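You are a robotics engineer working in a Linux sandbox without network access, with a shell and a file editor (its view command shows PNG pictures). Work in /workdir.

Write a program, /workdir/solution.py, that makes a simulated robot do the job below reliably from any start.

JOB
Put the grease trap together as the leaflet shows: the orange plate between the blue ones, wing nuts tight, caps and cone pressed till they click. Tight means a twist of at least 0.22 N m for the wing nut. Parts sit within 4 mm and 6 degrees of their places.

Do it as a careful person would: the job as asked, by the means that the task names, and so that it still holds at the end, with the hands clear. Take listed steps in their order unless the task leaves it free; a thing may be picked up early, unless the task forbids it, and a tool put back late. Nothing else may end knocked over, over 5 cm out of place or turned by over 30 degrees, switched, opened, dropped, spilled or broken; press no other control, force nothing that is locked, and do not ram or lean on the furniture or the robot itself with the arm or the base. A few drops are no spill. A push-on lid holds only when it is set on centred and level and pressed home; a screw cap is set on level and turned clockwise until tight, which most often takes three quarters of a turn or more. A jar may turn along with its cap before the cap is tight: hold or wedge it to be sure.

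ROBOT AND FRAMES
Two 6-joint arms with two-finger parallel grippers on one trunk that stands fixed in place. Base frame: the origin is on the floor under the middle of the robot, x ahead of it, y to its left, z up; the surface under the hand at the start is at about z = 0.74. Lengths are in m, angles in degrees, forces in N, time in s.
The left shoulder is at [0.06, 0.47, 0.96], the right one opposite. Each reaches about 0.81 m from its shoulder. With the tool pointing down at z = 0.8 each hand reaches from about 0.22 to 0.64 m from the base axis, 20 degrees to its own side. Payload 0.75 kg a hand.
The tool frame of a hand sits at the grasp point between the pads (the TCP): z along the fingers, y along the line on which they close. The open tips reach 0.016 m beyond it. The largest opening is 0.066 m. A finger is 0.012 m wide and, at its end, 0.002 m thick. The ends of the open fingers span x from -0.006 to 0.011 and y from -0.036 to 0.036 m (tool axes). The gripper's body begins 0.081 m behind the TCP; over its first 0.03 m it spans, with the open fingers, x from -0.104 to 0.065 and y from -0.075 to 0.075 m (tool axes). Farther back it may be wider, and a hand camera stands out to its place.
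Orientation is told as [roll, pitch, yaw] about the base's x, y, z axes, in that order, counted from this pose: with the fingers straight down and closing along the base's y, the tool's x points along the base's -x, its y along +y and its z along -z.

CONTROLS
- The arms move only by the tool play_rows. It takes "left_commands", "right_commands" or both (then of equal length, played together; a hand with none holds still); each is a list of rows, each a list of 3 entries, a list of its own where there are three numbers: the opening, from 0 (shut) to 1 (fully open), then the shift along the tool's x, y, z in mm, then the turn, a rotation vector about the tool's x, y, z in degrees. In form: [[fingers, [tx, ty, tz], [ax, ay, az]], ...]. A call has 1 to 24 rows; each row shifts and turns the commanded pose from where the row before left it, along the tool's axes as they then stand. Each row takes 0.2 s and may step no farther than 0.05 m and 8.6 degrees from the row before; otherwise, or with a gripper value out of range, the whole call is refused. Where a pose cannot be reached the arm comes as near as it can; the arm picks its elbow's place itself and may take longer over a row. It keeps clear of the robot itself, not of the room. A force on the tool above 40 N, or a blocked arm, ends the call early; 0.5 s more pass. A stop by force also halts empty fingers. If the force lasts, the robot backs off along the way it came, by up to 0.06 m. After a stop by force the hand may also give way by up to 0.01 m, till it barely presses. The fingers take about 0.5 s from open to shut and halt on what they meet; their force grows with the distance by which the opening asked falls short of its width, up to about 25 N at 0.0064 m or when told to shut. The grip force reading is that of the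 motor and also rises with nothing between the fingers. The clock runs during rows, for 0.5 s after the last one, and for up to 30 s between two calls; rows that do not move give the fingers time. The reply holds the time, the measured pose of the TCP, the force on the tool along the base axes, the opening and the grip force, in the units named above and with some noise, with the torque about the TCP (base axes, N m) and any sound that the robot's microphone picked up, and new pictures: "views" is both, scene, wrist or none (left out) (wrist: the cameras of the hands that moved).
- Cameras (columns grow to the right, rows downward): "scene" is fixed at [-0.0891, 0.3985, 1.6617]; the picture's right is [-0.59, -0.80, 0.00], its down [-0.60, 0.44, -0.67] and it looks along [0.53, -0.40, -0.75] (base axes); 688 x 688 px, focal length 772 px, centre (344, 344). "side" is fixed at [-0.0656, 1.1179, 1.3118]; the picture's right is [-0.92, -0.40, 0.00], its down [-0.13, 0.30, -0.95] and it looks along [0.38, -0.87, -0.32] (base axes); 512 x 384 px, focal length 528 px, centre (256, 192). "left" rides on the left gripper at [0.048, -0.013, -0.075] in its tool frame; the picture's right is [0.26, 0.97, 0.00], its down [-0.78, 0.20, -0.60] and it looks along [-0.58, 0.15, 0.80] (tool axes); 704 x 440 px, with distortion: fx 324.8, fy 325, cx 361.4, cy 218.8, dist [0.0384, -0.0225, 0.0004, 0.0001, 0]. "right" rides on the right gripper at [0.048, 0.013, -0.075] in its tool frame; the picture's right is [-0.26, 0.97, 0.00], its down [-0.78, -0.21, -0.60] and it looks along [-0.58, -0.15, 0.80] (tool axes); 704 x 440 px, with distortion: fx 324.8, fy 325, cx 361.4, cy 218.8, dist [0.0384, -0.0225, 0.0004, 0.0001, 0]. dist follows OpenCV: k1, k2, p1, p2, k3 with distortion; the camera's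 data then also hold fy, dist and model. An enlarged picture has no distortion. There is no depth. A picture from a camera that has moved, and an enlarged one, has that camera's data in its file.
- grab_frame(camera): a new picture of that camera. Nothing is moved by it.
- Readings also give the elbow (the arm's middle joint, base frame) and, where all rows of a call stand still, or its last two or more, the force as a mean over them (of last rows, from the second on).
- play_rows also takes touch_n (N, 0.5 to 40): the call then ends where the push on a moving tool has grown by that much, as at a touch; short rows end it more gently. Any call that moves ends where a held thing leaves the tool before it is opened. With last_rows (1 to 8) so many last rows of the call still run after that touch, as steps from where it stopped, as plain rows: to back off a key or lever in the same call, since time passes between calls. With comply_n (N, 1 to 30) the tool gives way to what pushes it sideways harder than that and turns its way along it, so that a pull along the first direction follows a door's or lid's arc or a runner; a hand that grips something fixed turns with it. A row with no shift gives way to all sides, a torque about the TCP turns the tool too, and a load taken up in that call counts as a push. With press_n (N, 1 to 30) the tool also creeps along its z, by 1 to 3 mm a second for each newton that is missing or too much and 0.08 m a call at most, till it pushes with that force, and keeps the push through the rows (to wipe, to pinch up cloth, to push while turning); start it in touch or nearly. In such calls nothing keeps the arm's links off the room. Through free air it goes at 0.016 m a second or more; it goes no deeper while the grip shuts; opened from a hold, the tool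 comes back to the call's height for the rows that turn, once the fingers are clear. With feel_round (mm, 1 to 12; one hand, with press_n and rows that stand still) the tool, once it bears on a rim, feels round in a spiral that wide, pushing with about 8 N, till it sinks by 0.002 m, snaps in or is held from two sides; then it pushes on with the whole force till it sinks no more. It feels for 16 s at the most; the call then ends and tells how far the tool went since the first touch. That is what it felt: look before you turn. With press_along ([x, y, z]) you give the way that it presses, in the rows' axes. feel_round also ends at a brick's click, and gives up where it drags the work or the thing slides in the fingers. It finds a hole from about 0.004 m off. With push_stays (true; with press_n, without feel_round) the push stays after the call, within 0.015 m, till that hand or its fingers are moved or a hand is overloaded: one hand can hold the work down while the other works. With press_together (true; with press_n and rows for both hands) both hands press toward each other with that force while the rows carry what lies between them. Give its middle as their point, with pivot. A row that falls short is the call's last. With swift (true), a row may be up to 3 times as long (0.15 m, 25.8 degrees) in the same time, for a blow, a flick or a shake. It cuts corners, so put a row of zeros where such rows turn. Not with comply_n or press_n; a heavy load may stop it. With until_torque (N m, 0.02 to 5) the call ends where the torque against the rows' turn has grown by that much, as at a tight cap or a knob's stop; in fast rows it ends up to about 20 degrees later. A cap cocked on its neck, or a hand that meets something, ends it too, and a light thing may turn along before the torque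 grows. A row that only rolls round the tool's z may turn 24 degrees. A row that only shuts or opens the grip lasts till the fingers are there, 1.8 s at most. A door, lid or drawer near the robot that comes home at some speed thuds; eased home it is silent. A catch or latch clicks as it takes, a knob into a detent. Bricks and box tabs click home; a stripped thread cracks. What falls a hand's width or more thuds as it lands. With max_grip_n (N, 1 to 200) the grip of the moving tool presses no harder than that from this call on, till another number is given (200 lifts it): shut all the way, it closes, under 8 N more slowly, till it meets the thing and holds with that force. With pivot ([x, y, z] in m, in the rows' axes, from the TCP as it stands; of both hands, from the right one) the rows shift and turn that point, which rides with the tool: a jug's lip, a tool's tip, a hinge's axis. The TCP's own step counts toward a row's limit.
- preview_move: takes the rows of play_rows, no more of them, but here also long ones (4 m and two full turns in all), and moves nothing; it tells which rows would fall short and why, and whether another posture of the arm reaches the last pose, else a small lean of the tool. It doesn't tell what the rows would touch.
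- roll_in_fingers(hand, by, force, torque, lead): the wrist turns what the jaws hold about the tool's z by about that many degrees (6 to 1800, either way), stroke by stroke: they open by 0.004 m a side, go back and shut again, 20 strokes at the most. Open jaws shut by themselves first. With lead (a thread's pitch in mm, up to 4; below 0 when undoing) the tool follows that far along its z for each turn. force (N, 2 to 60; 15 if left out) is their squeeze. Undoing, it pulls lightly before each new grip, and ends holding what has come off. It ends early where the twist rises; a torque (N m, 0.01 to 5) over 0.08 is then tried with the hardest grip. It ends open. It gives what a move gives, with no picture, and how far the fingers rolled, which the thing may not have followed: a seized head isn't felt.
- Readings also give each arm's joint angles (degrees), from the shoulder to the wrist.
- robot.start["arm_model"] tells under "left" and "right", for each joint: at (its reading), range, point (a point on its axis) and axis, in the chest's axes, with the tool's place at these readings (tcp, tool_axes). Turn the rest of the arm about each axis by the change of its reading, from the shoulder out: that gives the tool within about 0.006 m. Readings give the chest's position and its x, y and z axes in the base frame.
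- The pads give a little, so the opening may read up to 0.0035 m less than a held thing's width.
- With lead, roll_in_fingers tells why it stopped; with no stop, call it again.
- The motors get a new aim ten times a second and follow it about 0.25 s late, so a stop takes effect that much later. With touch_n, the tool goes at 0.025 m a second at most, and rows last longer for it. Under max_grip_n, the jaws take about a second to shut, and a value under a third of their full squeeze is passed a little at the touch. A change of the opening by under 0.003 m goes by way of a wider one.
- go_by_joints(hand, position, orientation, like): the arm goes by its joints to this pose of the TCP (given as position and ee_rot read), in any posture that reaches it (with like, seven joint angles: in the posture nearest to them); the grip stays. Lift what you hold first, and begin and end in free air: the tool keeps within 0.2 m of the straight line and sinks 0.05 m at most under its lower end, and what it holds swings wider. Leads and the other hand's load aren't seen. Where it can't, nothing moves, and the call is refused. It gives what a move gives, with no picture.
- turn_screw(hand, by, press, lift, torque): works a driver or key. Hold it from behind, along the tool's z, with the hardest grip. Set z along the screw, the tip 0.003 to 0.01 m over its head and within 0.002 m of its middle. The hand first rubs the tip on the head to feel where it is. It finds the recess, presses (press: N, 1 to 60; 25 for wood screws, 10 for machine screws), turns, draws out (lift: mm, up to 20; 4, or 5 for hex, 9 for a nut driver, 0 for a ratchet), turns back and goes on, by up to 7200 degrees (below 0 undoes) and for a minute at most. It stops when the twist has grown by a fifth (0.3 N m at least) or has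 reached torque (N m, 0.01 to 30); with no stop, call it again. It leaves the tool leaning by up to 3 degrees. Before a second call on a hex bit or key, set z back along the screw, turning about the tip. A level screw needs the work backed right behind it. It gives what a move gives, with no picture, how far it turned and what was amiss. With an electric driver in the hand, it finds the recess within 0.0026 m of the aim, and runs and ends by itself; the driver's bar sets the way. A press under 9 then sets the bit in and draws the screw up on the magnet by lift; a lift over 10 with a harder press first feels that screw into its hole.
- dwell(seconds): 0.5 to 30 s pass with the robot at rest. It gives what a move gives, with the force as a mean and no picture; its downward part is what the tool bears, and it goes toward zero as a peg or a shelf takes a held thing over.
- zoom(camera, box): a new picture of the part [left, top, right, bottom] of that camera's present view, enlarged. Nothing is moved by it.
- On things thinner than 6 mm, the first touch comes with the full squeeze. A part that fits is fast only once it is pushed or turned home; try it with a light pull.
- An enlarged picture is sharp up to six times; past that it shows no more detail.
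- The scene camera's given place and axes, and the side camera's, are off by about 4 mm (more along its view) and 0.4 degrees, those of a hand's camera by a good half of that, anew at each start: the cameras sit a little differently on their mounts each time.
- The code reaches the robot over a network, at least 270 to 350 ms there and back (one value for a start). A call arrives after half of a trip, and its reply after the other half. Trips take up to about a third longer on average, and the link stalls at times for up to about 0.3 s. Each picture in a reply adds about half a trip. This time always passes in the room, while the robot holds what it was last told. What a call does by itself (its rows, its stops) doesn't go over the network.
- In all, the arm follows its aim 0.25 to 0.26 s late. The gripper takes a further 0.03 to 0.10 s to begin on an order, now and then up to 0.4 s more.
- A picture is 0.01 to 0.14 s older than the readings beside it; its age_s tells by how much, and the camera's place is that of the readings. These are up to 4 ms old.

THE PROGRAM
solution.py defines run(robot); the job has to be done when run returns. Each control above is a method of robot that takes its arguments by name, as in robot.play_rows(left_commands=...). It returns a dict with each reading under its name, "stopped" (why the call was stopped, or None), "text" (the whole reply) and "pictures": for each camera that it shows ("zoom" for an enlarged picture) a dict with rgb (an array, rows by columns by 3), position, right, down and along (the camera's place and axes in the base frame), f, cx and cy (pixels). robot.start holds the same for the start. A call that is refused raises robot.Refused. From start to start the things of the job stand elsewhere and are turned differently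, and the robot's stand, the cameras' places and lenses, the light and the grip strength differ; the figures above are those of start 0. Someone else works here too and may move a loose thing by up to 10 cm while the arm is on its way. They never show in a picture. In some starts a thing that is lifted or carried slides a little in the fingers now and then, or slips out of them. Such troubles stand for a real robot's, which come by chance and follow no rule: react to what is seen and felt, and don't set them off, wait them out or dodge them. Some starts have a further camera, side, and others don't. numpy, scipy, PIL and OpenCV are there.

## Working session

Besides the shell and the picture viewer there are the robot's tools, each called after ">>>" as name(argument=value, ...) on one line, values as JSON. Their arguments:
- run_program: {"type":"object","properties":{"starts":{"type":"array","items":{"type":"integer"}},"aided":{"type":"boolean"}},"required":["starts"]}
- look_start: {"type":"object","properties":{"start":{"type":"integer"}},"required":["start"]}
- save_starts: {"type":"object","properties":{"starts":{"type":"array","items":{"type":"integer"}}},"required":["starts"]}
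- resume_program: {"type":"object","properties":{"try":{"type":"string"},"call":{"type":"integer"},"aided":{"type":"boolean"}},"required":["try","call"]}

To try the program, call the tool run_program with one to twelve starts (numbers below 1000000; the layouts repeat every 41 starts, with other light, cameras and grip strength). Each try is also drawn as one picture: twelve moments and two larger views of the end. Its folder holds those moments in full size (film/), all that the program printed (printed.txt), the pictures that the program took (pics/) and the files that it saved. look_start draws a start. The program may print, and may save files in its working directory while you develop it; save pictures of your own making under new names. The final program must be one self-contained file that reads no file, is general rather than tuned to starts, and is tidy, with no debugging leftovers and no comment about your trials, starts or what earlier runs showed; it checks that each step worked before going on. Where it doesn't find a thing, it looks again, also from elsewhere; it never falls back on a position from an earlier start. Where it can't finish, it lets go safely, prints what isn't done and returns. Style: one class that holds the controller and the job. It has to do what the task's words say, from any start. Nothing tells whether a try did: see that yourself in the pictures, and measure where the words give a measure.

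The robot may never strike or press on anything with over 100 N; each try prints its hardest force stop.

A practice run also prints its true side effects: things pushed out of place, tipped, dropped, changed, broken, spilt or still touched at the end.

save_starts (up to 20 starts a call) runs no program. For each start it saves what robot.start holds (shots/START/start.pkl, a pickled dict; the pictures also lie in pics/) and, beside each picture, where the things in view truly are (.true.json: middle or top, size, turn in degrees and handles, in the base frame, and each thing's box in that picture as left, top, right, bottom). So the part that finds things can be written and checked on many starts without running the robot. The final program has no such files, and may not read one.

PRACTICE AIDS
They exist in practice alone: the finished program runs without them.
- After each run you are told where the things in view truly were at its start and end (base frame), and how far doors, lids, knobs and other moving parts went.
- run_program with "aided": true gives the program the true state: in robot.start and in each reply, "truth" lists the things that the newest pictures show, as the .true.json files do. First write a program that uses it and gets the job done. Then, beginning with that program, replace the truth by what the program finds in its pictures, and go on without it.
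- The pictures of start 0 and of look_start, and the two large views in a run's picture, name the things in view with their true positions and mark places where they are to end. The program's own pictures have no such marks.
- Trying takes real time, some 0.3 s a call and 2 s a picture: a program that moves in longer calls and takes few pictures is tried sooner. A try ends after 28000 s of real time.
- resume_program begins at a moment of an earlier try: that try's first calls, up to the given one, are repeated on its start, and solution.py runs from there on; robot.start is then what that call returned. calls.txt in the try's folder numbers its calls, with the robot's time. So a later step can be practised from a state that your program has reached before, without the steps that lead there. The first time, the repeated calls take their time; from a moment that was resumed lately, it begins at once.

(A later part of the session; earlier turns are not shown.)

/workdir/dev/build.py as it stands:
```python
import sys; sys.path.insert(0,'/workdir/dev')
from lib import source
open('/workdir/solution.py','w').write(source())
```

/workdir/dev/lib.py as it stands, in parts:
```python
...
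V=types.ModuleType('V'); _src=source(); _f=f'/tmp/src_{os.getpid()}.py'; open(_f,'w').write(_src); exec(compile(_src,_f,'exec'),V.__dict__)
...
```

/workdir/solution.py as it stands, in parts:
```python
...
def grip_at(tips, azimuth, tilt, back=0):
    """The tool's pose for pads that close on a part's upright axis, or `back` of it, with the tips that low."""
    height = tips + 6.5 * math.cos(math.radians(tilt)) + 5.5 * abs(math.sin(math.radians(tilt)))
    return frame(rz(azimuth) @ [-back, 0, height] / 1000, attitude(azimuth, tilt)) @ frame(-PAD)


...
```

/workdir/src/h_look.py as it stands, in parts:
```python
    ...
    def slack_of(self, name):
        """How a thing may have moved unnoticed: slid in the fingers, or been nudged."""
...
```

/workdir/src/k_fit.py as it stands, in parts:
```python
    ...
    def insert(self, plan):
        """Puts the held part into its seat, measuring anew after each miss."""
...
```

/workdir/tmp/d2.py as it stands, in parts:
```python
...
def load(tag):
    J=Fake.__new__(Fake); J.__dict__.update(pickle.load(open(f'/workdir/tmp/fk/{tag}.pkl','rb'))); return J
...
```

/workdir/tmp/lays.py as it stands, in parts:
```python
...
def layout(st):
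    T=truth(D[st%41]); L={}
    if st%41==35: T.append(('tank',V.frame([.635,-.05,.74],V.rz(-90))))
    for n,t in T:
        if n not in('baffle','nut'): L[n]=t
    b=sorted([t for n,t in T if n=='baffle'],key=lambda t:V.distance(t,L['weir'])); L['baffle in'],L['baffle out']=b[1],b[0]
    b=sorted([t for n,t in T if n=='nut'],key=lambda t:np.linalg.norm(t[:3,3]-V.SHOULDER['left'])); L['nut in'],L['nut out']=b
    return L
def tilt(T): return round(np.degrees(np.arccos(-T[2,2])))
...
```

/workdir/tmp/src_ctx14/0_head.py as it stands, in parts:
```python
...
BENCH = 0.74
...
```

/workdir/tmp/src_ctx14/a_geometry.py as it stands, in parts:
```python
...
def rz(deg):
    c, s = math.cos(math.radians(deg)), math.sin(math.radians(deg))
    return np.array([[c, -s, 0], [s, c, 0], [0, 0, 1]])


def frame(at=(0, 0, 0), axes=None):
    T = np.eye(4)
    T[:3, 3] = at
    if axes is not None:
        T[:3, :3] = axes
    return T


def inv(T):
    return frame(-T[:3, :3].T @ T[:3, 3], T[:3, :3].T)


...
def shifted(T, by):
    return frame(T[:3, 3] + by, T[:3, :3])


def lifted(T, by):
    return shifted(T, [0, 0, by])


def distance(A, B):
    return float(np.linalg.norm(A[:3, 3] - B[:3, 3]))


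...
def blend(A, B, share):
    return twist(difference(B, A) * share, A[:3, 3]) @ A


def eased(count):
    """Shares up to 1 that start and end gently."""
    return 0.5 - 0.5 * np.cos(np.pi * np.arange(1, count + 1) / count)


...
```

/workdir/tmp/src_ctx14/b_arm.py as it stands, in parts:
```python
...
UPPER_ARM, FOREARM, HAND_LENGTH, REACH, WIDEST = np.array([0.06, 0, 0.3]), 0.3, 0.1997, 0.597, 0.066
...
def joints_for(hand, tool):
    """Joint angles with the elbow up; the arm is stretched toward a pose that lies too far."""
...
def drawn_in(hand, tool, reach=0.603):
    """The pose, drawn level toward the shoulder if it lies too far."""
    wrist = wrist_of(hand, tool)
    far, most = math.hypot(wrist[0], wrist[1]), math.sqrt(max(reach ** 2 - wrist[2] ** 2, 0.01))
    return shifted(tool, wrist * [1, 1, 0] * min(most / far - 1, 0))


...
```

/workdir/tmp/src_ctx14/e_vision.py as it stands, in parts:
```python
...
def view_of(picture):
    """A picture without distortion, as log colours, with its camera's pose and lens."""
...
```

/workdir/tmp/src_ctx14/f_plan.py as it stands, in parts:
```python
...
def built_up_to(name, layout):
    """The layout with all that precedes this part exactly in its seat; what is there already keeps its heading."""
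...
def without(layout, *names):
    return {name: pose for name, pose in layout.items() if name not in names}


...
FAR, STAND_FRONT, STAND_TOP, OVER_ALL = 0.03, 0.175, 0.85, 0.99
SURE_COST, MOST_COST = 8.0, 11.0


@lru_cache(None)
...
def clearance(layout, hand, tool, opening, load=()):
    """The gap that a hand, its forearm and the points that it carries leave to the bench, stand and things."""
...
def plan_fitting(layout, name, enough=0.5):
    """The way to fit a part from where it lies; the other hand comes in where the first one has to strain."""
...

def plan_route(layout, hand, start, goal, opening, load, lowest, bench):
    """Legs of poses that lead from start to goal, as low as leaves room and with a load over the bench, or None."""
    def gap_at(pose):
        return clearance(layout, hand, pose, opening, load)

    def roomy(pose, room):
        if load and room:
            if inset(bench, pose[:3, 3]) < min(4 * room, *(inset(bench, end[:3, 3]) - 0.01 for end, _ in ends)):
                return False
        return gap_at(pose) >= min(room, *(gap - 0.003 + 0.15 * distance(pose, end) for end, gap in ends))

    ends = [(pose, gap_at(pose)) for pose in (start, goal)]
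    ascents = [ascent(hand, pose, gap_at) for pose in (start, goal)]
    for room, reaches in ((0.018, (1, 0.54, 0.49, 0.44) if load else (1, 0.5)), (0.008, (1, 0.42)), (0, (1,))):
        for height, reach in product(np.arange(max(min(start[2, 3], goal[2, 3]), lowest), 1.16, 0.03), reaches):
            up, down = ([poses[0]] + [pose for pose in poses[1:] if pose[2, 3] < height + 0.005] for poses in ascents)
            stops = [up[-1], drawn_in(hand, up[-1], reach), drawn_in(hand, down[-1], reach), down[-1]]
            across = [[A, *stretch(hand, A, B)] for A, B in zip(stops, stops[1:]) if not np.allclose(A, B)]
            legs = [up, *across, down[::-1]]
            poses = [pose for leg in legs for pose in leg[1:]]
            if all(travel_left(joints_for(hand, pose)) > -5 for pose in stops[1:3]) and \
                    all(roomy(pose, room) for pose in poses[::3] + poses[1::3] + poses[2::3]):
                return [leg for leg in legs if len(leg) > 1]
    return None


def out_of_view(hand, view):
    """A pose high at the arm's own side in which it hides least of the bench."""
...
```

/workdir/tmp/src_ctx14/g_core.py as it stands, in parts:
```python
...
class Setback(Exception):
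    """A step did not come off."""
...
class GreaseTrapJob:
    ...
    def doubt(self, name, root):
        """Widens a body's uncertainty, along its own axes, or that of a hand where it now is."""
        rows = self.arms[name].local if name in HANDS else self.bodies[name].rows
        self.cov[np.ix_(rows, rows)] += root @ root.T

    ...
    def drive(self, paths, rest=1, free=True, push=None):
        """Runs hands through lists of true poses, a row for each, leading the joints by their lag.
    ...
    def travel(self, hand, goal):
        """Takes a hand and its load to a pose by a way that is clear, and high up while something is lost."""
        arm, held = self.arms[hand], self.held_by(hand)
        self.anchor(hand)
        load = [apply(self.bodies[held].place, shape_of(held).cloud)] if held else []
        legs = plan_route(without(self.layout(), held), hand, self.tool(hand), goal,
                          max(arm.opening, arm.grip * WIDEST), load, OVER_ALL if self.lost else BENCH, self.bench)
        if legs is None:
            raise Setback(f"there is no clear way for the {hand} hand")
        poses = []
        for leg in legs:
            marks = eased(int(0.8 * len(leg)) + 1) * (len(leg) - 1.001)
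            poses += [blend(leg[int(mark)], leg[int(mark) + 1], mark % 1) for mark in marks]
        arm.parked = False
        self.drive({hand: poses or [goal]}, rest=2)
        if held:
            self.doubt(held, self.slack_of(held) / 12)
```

View /workdir/tmp/m.png

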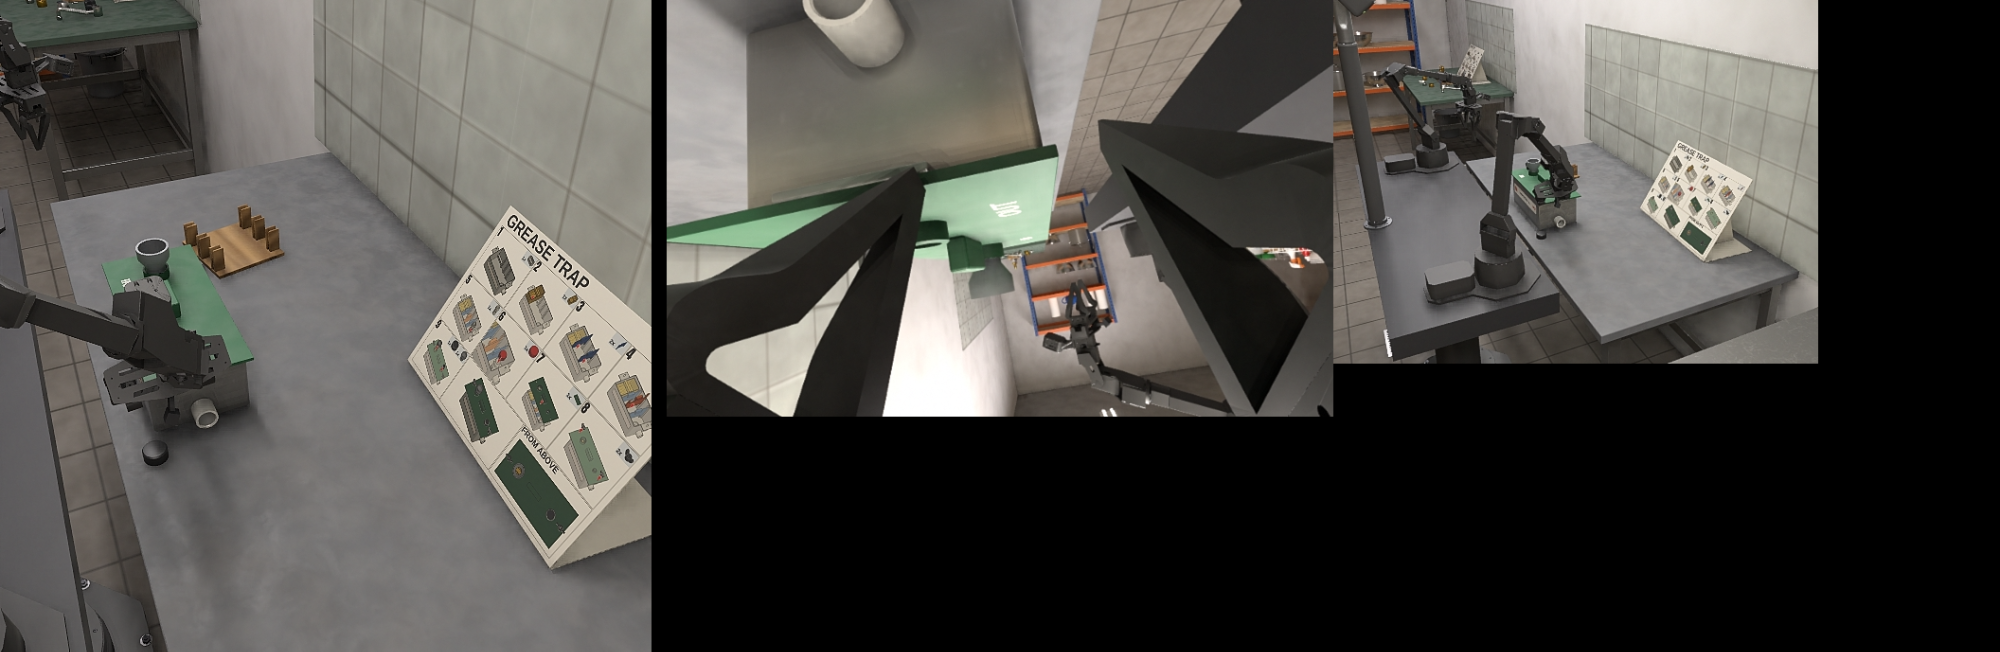

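```bash
cd /workdir; cat > tmp/v3.py <<'E'
import sys; sys.path.insert(0,'/workdir/dev'); sys.path.insert(0,'/workdir/tmp')
from lib import *
import lays
def cam(n):
    j=json.load(open(f'/workdir/runs/046_start104/pics/{n}.json')); return V.frame(j['position'],np.array([j['right'],j['down'],j['along']]).T)
E0=V.frame([.048,.013,-.075],np.array([[-.26,.97,0],[-.78,-.21,-.6],[-.58,-.15,.8]]).T)
def tool(n):
    T=cam(n)@np.linalg.inv(E0); u,s,vt=np.linalg.svd(T[:3,:3]); T[:3,:3]=u@vt; return T
L0=lays.layout(104)
L={'tank':V.frame([.386,.022,.74],V.rz(-90)),'rack':L0['rack'],'vent':V.frame([.304,-.157,.74])}
L=V.built_up_to('vent',L)
for n in('704_zoom','742_zoom','746_zoom','755_zoom'): print(n,tool(n)[:3,3]*1000,V.joints_for('right',tool(n)),lays.tilt(tool(n)))
p=V.plan_fitting(L,'vent'); p.family.cost+=1.5; p=V.plan_fitting(L,'vent')
T=L['vent']@p.grip
G=V.drawn_in(p.hand,V.lifted(T,.012+.007+.028),V.REACH)
for S in (V.lifted(tool('704_zoom'),.03),tool('742_zoom')):
    legs=V.plan_route(L,'right',S,G,.066,[],V.BENCH,np.array([[.25,-.7],[.85,.6]]))
    poses=[]
    for leg in legs:
        marks=V.eased(int(.8*len(leg))+1)*(len(leg)-1.001)
        poses+=[V.blend(leg[int(m)],leg[int(m)+1],m%1) for m in marks]
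    print([len(l) for l in legs])
    for i,P in enumerate(poses):
        q=V.joints_for('right',P)
        if i>12: print(i+1,(P[:3,3]*1000).round(),q.round(),'gap',round(1000*V.clearance(L,'right',P,.066)))
E
python tmp/v3.py; grep -n "def eased" -A5 src/a_geometry.py; grep -n "def blend" -A6 src/a_geometry.py
```

```text
704_zoom [385.11 113.68 938.88] [60.9  44.51 51.4  -0.1  48.36  3.37] 36
742_zoom [ 327.53 -116.95  986.02] [50.28 23.09 72.61  5.71 92.63 27.38] 10
746_zoom [ 307.83 -165.97  807.55] [  29.91   24.64  127.84   82.2    45.02 -140.73] 48
755_zoom [ 307.75 -163.98  793.5 ] [  30.2    27.44  126.9    83.36   44.84 -142.83] 48
[10, 31, 7]
14 [353.  26. 962.] [58. 23. 84.  7. 37. -9.] gap 30
15 [355.  19. 959.] [ 57.  22.  86.  11.  36. -15.] gap 30
16 [357.  10. 956.] [ 55.  21.  88.  15.  35. -21.] gap 30
17 [358.  -0. 952.] [ 54.  21.  91.  20.  35. -29.] gap 30
18 [358. -11. 948.] [ 52.  20.  93.  25.  35. -38.] gap 30
19 [358. -24. 944.] [ 50.  18.  96.  30.  35. -46.] gap 30
20 [356. -38. 939.] [ 48.  17.  99.  35.  36. -55.] gap 30
21 [353. -52. 935.] [ 46.  16. 102.  40.  37. -64.] gap 30
22 [349. -67. 930.] [ 44.  15. 105.  44.  38. -72.] gap 30
23 [345. -83. 926.] [ 42.  14. 107.  47.  40. -79.] gap 30
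24 [339. -98. 922.] [ 40.  13. 110.  50.  42. -86.] gap 25
25 [ 334. -113.  918.] [ 39.  12. 113.  52.  44. -91.] gap 20
26 [ 328. -127.  914.] [ 37.  11. 115.  53.  45. -96.] gap 23
27 [ 322. -140.  911.] [  35.   10.  118.   54.   47. -101.] gap 22
28 [ 317. -151.  908.] [  34.    9.  120.   55.   48. -104.] gap 24
29 [ 312. -161.  905.] [  33.    8.  122.   55.   49. -107.] gap 22
30 [ 307. -170.  903.] [  32.    8.  123.   56.   50. -110.] gap 23
31 [ 304. -176.  901.] [  31.    7.  124.   56.   50. -112.] gap 25
32 [ 301. -181.  900.] [  30.    7.  125.   56.   51. -113.] gap 27
33 [ 300. -184.  899.] [  30.    7.  126.   56.   51. -114.] gap 30
34 [ 299. -185.  899.] [  30.    7.  126.   56.   51. -114.] gap 30
35 [ 299. -185.  893.] [  30.    8.  126.   57.   50. -115.] gap 24
36 [ 299. -185.  876.] [  30.   10.  127.   60.   49. -119.] gap 17
37 [ 293. -179.  854.] [  31.   13.  129.   64.   46. -124.] gap 14
38 [ 299. -170.  831.] [  32.   18.  127.   68.   44. -128.] gap 11
39 [ 303. -163.  815.] [  33.   22.  125.   70.   43. -131.] gap 8
40 [ 305. -161.  809.] [  33.   23.  125.   71.   42. -132.] gap 6
[35, 9]
14 [ 382. -155.  940.] [ 41.  13.  97.  10.  58. -35.] gap 30
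15 [ 379. -156.  937.] [ 39.  12. 100.  14.  55. -44.] gap 30
16 [ 374. -157.  935.] [ 38.  11. 102.  18.  53. -52.] gap 30
17 [ 368. -159.  933.] [ 37.  10. 105.  23.  52. -61.] gap 30
18 [ 360. -161.  931.] [ 36.   9. 108.  28.  51. -69.] gap 28
19 [ 352. -163.  930.] [ 35.   8. 110.  32.  50. -76.] gap 27
20 [ 344. -166.  930.] [ 34.   7. 113.  37.  51. -83.] gap 27
21 [ 335. -169.  929.] [ 33.   6. 115.  40.  51. -89.] gap 30
22 [ 327. -172.  929.] [ 33.   6. 117.  43.  52. -93.] gap 30
23 [ 320. -175.  929.] [ 32.   5. 119.  46.  52. -98.] gap 30
24 [ 314. -178.  929.] [  31.    4.  120.   48.   53. -101.] gap 30
25 [ 309. -180.  929.] [  31.    4.  122.   50.   53. -103.] gap 30
26 [ 305. -182.  929.] [  30.    3.  123.   51.   54. -105.] gap 30
27 [ 302. -184.  929.] [  30.    3.  123.   52.   54. -107.] gap 30
28 [ 300. -185.  929.] [  30.    3.  124.   52.   54. -108.] gap 30
29 [ 299. -185.  929.] [  30.    3.  124.   53.   55. -108.] gap 30
30 [ 299. -185.  924.] [  30.    3.  124.   53.   54. -109.] gap 30
31 [ 299. -185.  911.] [  30.    5.  125.   55.   52. -111.] gap 30
32 [ 299. -185.  892.] [  30.    8.  126.   57.   50. -116.] gap 24
33 [ 299. -185.  869.] [  30.   11.  128.   61.   48. -121.] gap 17
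34 [ 296. -176.  846.] [  31.   15.  128.   65.   45. -125.] gap 13
35 [ 299. -168.  826.] [  32.   19.  127.   69.   43. -129.] gap 10
36 [ 303. -163.  813.] [  33.   22.  125.   70.   43. -131.] gap 8
37 [ 305. -161.  809.] [  33.   23.  125.   71.   42. -132.] gap 6
69:def eased(count):
70-    """Shares up to 1 that start and end gently."""
71-    return 0.5 - 0.5 * np.cos(np.pi * np.arange(1, count + 1) / count)
72-
73-
74-def rolled(pose, angle, step):
65:def blend(A, B, share):
66-    return twist(difference(B, A) * share, A[:3, 3]) @ A
67-
68-
69-def eased(count):
70-    """Shares up to 1 that start and end gently."""
71-    return 0.5 - 0.5 * np.cos(np.pi * np.arange(1, count + 1) / count)
```

```bash
cd /workdir; cat > tmp/v4.py <<'E'
exec(open('/workdir/tmp/v3.py').read().split("for n in('704")[0])
qm=np.array([31.9,12.3,123.9,64.3,41.3,-109.9])
S=V.lifted(tool('704_zoom'),.035)
for az in (75,90,105,120):
  for dz in (0,):
    T=L['vent']@V.grip_at(3.5,az,42); G=V.drawn_in('right',V.lifted(T,.0145+.007+.028),V.REACH)
    legs=V.plan_route(L,'right',S,G,.066,[],V.BENCH,np.array([[.25,-.7],[.85,.6]]))
    print('az',az,'goal gap',V.clearance(L,'right',G,.066),legs and [len(l) for l in legs])
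    if not legs: continue
    poses=[]
    for leg in legs:
        marks=V.eased(int(.8*len(leg))+1)*(len(leg)-1.001)
        poses+=[V.blend(leg[int(m)],leg[int(m)+1],m%1) for m in marks]
    for i,P in enumerate(poses):
        if i>21: print('  ',i+1,(P[:3,3]*1000).round(),V.joints_for('right',P).round(),'gap',round(1000*V.clearance(L,'right',P,.066)))
print(V.RIM,V.LID)
E
python tmp/v4.py; stat -c '%y %n' runs/046_start9[45]/solution.py runs/046_start*/film.png runs/045_start93/film.png tmp/solution_v2.py| cut -c12-19,36-
```

```text
az 75 goal gap 0.02257311518270943 [26, 7]
   23 [ 303. -173.  879.] [  39.    3.  137.   81.   24. -108.] gap 22
   24 [ 309. -167.  856.] [  39.    8.  136.   91.   23. -120.] gap 20
   25 [ 303. -161.  834.] [  41.   12.  137.  105.   23. -133.] gap 22
   26 [ 303. -161.  817.] [  41.   16.  137.  112.   24. -141.] gap 23
   27 [ 303. -161.  811.] [  41.   17.  137.  115.   24. -144.] gap 23
az 90 goal gap 0.020734121469731213 [29, 7]
   23 [ 299. -178.  902.] [  34.    2.  132.   63.   39. -105.] gap 30
   24 [ 298. -179.  901.] [  33.    2.  132.   63.   39. -106.] gap 30
   25 [ 298. -179.  895.] [  33.    3.  133.   65.   38. -108.] gap 28
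   26 [ 298. -179.  879.] [  33.    5.  133.   69.   37. -113.] gap 20
   27 [ 298. -179.  856.] [  33.    9.  134.   76.   35. -121.] gap 22
   28 [ 295. -170.  834.] [  35.   14.  134.   83.   33. -128.] gap 22
   29 [ 302. -164.  817.] [  36.   18.  133.   87.   33. -133.] gap 21
   30 [ 304. -161.  811.] [  36.   19.  132.   89.   33. -134.] gap 21
az 105 goal gap 0.006142848360288492 [10, 31, 7]
   23 [344. -83. 929.] [ 42.  14. 107.  47.  41. -78.] gap 30
   24 [339. -98. 925.] [ 40.  12. 110.  49.  42. -85.] gap 28
   25 [ 333. -113.  921.] [ 39.  11. 113.  51.  44. -91.] gap 23
   26 [ 328. -127.  917.] [ 37.  10. 115.  53.  46. -96.] gap 25
   27 [ 322. -140.  913.] [  35.   10.  118.   54.   47. -100.] gap 25
   28 [ 316. -151.  910.] [  34.    9.  120.   55.   48. -104.] gap 27
   29 [ 311. -161.  908.] [  33.    8.  122.   55.   49. -107.] gap 25
   30 [ 307. -170.  905.] [  32.    7.  123.   55.   50. -109.] gap 25
   31 [ 304. -176.  904.] [  31.    7.  124.   56.   51. -111.] gap 27
   32 [ 301. -181.  902.] [  30.    7.  125.   56.   51. -112.] gap 30
   33 [ 300. -184.  902.] [  30.    6.  126.   56.   51. -113.] gap 30
   34 [ 299. -185.  901.] [  30.    6.  126.   56.   51. -113.] gap 30
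   35 [ 299. -185.  895.] [  30.    7.  126.   57.   51. -115.] gap 26
   36 [ 299. -185.  879.] [  30.   10.  127.   59.   49. -118.] gap 17
   37 [ 293. -179.  856.] [  31.   13.  128.   64.   46. -123.] gap 14
   38 [ 299. -170.  834.] [  32.   18.  127.   67.   44. -127.] gap 11
   39 [ 303. -163.  817.] [  33.   21.  125.   70.   43. -130.] gap 7
   40 [ 305. -161.  811.] [  33.   23.  125.   71.   43. -131.] gap 6
az 120 goal gap -0.0042931751491158705 [32, 7]
   23 [ 307. -174.  904.] [  30.   13.  116.   49.   62. -117.] gap 22
   24 [ 303. -180.  902.] [  29.   12.  117.   49.   62. -119.] gap 23
   25 [ 301. -183.  902.] [  29.   12.  118.   49.   62. -119.] gap 25
   26 [ 300. -185.  901.] [  29.   12.  118.   49.   62. -120.] gap 25
   27 [ 300. -185.  895.] [  29.   13.  118.   50.   62. -121.] gap 21
   28 [ 300. -185.  879.] [  29.   15.  119.   51.   60. -123.] gap 11
   29 [ 294. -179.  856.] [  30.   18.  120.   54.   56. -127.] gap 5
   30 [ 297. -170.  834.] [  31.   22.  119.   56.   54. -129.] gap -1
   31 [ 304. -163.  817.] [  32.   26.  117.   57.   53. -131.] gap -3
   32 [ 306. -161.  811.] [  32.   27.  117.   57.   52. -131.] gap -4
118.2 4.8
21:52:46 runs/046_start94/solution.py
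21:53:21 runs/046_start95/solution.py
00:00:00 runs/046_start100/film.png
00:00:00 runs/046_start101/film.png
00:00:00 runs/046_start102/film.png
00:00:00 runs/046_start103/film.png
00:00:00 runs/046_start104/film.png
00:00:00 runs/046_start105/film.png
00:00:00 runs/046_start94/film.png
00:00:00 runs/046_start95/film.png
00:00:00 runs/046_start96/film.png
00:00:00 runs/046_start97/film.png
00:00:00 runs/046_start98/film.png
00:00:00 runs/046_start99/film.png
00:00:00 runs/045_start93/film.png
21:50:12 tmp/solution_v2.py
```

```bash
cd /workdir; cp -r src tmp/src_v2; grep -n "plan_route" src/*.py dev/*.py; python - <<'E'
import re
p='/workdir/src/f_plan.py'; s=open(p).read()
s=s.replace('''SURE_COST, MOST_COST = 8.0, 11.0
''','''SURE_COST, MOST_COST = 8.0, 11.0
FREE_PACE, NEAR_PACE = (0.048, 4.0), (0.013, 1.5)
''')
s=s.replace('''def plan_route(layout, hand, start, goal, opening, load, lowest, bench):
    """Legs of poses that lead from start to goal, as low as leaves room and with a load over the bench, or None."""
''','''def along(poses, marks):
    """The poses at these fractional places in a list."""
    return [blend(poses[int(mark)], poses[int(mark) + 1], mark % 1) for mark in np.minimum(marks, len(poses) - 1.001)]


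def paced(hand, legs, gap_at):
    """A pose for each row along the legs; as a quick hand strays, it and the forearm's roll go slowly near things."""
    poses = legs[0][:1] + [pose for leg in legs for pose in along(leg, eased(int(0.8 * len(leg)) + 1) * (len(leg) - 1))]
    gaps, rolls, rows = [gap_at(pose) for pose in poses], [joints_for(hand, pose)[3] for pose in poses], [0]
    for k in range(1, len(poses)):
        step, roll = NEAR_PACE if min(gaps[max(k - 2, 0):k + 3]) < FAR else FREE_PACE
        rows.append(rows[-1] + max(distance(poses[k - 1], poses[k]) / step, abs(rolls[k] - rolls[k - 1]) / roll, 1))
    return along(poses, np.interp(np.linspace(0, rows[-1], math.ceil(rows[-1]) + 1)[1:], rows, range(len(poses))))


def plan_route(layout, hand, start, goal, opening, load, lowest, bench):
    """Poses that lead from start to goal, as low as leaves room and with a load over the bench, or None."""
''')
s=s.replace('''                return [leg for leg in legs if len(leg) > 1]
''','''                return paced(hand, [leg for leg in legs if len(leg) > 1], gap_at) if poses else [goal]
''')
open(p,'w').write(s)
p='/workdir/src/g_core.py'; s=open(p).read()
old=s[s.index("        legs = plan_route("):s.index("        if held:\n            self.doubt(held, self.slack_of(held) / 12)")]
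new='''        poses = plan_route(without(self.layout(), held), hand, self.tool(hand), goal,
                           max(arm.opening, arm.grip * WIDEST), load, OVER_ALL if self.lost else BENCH, self.bench)
        if poses is None:
            raise Setback(f"there is no clear way for the {hand} hand")
        arm.parked = False
        self.drive({hand: poses}, rest=2)
'''
s=s.replace(old,new); open(p,'w').write(s)
E
grep -nw "along" src/*.py | grep -v '"""' | head -20; diff -r tmp/src_v2 src | head -80; awk 'length>120' src/*.py
```

```text
src/f_plan.py:299:def plan_route(layout, hand, start, goal, opening, load, lowest, bench):
src/g_core.py:282:        legs = plan_route(without(self.layout(), held), hand, self.tool(hand), goal,
src/e_vision.py:8:    axes = np.column_stack([picture["right"], picture["down"], picture["along"]])
src/e_vision.py:115:    along = line.across[:, ::-1] * [1, -1]
src/e_vision.py:118:        grid = (line.pixel + side * along)[:, None] + steps[None, :, None] * line.across[:, None]
src/e_where.py:117:    along = (middle - eye) / np.linalg.norm(middle - eye)
src/e_where.py:118:    view = Record(pose=frame(eye, np.c_[[0, 1, 0], np.cross(along, [0, 1, 0]), along]), centre=np.full(2, 150.0),
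src/f_plan.py:26:    The fingers go on by `deep` along their own length, past something as wide as `span`.
src/f_plan.py:300:def along(poses, marks):
src/f_plan.py:307:    poses = legs[0][:1] + [pose for leg in legs for pose in along(leg, eased(int(0.8 * len(leg)) + 1) * (len(leg) - 1))]
src/f_plan.py:312:    return along(poses, np.interp(np.linspace(0, rows[-1], math.ceil(rows[-1]) + 1)[1:], rows, range(len(poses))))
diff -r tmp/src_v2/f_plan.py src/f_plan.py
133a134
> FREE_PACE, NEAR_PACE = (0.048, 4.0), (0.013, 1.5)
298a300,314
> def along(poses, marks):
>     """The poses at these fractional places in a list."""
>     return [blend(poses[int(mark)], poses[int(mark) + 1], mark % 1) for mark in np.minimum(marks, len(poses) - 1.001)]
> 
> 
> def paced(hand, legs, gap_at):
>     """A pose for each row along the legs; as a quick hand strays, it and the forearm's roll go slowly near things."""
>     poses = legs[0][:1] + [pose for leg in legs for pose in along(leg, eased(int(0.8 * len(leg)) + 1) * (len(leg) - 1))]
>     gaps, rolls, rows = [gap_at(pose) for pose in poses], [joints_for(hand, pose)[3] for pose in poses], [0]
>     for k in range(1, len(poses)):
>         step, roll = NEAR_PACE if min(gaps[max(k - 2, 0):k + 3]) < FAR else FREE_PACE
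>         rows.append(rows[-1] + max(distance(poses[k - 1], poses[k]) / step, abs(rolls[k] - rolls[k - 1]) / roll, 1))
>     return along(poses, np.interp(np.linspace(0, rows[-1], math.ceil(rows[-1]) + 1)[1:], rows, range(len(poses))))
> 
> 
300c316
<     """Legs of poses that lead from start to goal, as low as leaves room and with a load over the bench, or None."""
---
>     """Poses that lead from start to goal, as low as leaves room and with a load over the bench, or None."""
321c337
<                 return [leg for leg in legs if len(leg) > 1]
---
>                 return paced(hand, [leg for leg in legs if len(leg) > 1], gap_at) if poses else [goal]
diff -r tmp/src_v2/g_core.py src/g_core.py
282,284c282,284
<         legs = plan_route(without(self.layout(), held), hand, self.tool(hand), goal,
<                           max(arm.opening, arm.grip * WIDEST), load, OVER_ALL if self.lost else BENCH, self.bench)
<         if legs is None:
---
>         poses = plan_route(without(self.layout(), held), hand, self.tool(hand), goal,
>                            max(arm.opening, arm.grip * WIDEST), load, OVER_ALL if self.lost else BENCH, self.bench)
>         if poses is None:
286,289d285
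<         poses = []
<         for leg in legs:
<             marks = eased(int(0.8 * len(leg)) + 1) * (len(leg) - 1.001)
<             poses += [blend(leg[int(mark)], leg[int(mark) + 1], mark % 1) for mark in marks]
291c287
<         self.drive({hand: poses or [goal]}, rest=2)
---
>         self.drive({hand: poses}, rest=2)
```

```bash
cd /workdir; python - <<'E'
p='/workdir/src/f_plan.py'; s=open(p).read()
s=s.replace("def along(poses, marks):","def poses_at(poses, marks):")
s=s.replace('''    poses = legs[0][:1] + [pose for leg in legs for pose in along(leg, eased(int(0.8 * len(leg)) + 1) * (len(leg) - 1))]
''','''    poses = legs[0][:1]
    for leg in legs:
        poses += poses_at(leg, eased(int(0.8 * len(leg)) + 1) * (len(leg) - 1))
''')
s=s.replace("    return along(poses, np.interp(","    return poses_at(poses, np.interp(")
open(p,'w').write(s)
E
awk 'length>120' src/*.py; grep -c poses_at src/*.py | grep -v ':0'
cat > tmp/v5.py <<'E'
exec(open('/workdir/tmp/v3.py').read().split("for n in('704")[0])
S=V.lifted(tool('704_zoom'),.035); B=np.array([[.25,-.7],[.85,.6]])
T=L['vent']@V.grip_at(3.5,90,42); G=V.drawn_in('right',V.lifted(T,.0145+.007+.028),V.REACH)
t=time.time(); poses=V.plan_route(L,'right',S,G,.066,[],V.BENCH,B); print(time.time()-t,len(poses),V.distance(poses[-1],G))
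for i,P in enumerate(poses):
    if i%2: print('  ',i+1,(P[:3,3]*1000).round(),V.joints_for('right',P).round(),'gap',round(1000*V.clearance(L,'right',P,.066)))
for G in (S,V.lifted(S,.001),V.shifted(S,[.004,0,0]),V.out_of_view('right',V.view_of(pickle.load(open('/workdir/shots/0/start.pkl','rb'))['pictures']['scene']))):
    poses=V.plan_route(L,'right',S,G,.066,[],V.BENCH,B); print(len(poses),V.distance(poses[-1],G))
E
python tmp/v5.py; OMP_NUM_THREADS=1 P=2 timeout 130 python dev/fake.py 1 0 0 14 22 2>&1 | tail -8
```

```text
src/f_plan.py:3
0.250380277633667 49 2.414308340075388e-05
   2 [386. 111. 973.] [60. 43. 47.  1. 54.  2.] gap 30
   4 [389. 102. 971.] [59. 41. 51.  4. 51. -4.] gap 30
   6 [392.  86. 968.] [ 57.  38.  58.   9.  48. -13.] gap 30
   8 [393.  61. 963.] [ 54.  34.  67.  17.  45. -25.] gap 30
   10 [390.  31. 956.] [ 51.  29.  76.  24.  43. -39.] gap 30
   12 [383.  -3. 949.] [ 48.  24.  86.  32.  41. -52.] gap 30
   14 [372. -38. 940.] [ 45.  20.  95.  40.  40. -64.] gap 30
   16 [367. -54. 937.] [ 44.  18.  99.  43.  40. -70.] gap 30
   18 [360. -71. 932.] [ 43.  16. 104.  45.  40. -75.] gap 30
   20 [353. -88. 928.] [ 41.  14. 108.  48.  39. -80.] gap 30
   22 [ 344. -106.  923.] [ 40.  11. 113.  51.  39. -85.] gap 20
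   24 [ 334. -124.  918.] [ 38.   9. 117.  54.  39. -90.] gap 19
   26 [ 324. -142.  913.] [ 37.   7. 122.  57.  39. -95.] gap 24
   28 [ 312. -160.  907.] [  35.    4.  127.   60.   39. -100.] gap 26
   30 [ 302. -174.  903.] [  34.    2.  131.   63.   39. -104.] gap 30
   32 [ 298. -179.  901.] [  33.    2.  132.   64.   39. -106.] gap 30
   34 [ 298. -179.  889.] [  33.    4.  133.   67.   37. -110.] gap 24
   36 [ 298. -179.  878.] [  33.    6.  134.   70.   37. -113.] gap 19
   38 [ 298. -179.  867.] [  33.    7.  134.   72.   36. -117.] gap 19
   40 [ 298. -179.  857.] [  33.    9.  134.   75.   35. -121.] gap 22
   42 [ 297. -176.  848.] [  34.   11.  134.   78.   34. -124.] gap 22
   44 [ 296. -172.  840.] [  35.   13.  134.   81.   34. -126.] gap 22
   46 [ 297. -169.  830.] [  35.   15.  134.   84.   33. -130.] gap 22
   48 [ 302. -163.  817.] [  36.   18.  133.   87.   33. -133.] gap 21
1 0.0
2 1.4990000001269266e-06
2 5.996000000008106e-06
29 2.0237612154707814e-05
22/1 ok t1272 c589 p108 cpu20 >cap:r10 >nut in:l0 >nut out:r0 >cone:r0 HAUL[0.38 0.02]@231
14/1 ok t1408 c652 p120 cpu22 >basket:l0 >pipe:r10 >cap:r20 >nut in:l28 >cone:r0 >vent:r20 >nut out:r0 HAUL[0.38 0.02]@370
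ok 2.0 of 2 mean time 1340.0000000000005
```

```bash
cd /workdir; OMP_NUM_THREADS=1 P=2 timeout 70 python dev/fake.py 2 0.1 0.05 3 27 2>&1 | tail -3; python dev/build.py; python -m py_compile solution.py && cp solution.py tmp/solution_v3.py; diff tmp/solution_v2.py solution.py | grep -c '^[<>]'; wc -l solution.py
```

```text
3/2 ok t1388 c630 p115 cpu24 >pipe:r35 >cap:r20 >nut in:l20 >nut out:r10 >cone:r0 *drop cone 0* [the held thing left the tool] >nut out:r10 HAUL[0.38 0.02]@322
27/2 FAIL t1213 c545 p96 cpu29 *nudge basket* >basket:l0 [not where it was: basket] >basket:l0 >cap:r20 >nut in:l10 *nudge nut out* >nut out:r0 [not where it was: nut out] >cone:r0 *nudge nut out* >nut out:r20 [not where it was: nut out] >nut out:r0 HAUL[0.38 0.02]@361 *nudge basket* basket:l0 [not where it was: basket] basket:l0 baffle in:l35 baffle out:l35 weir:l28 pipe:l28 cap:r0 lid:r10 nut in:l0 nut out:r0 *drop nut out 0* [the held thing left the tool] [the nut out can't be taken up] [the nut out can't be taken up] [the nut out can't be taken up]
ok 1.0 of 2 mean time 1387.9
34
2477 solution.py
```

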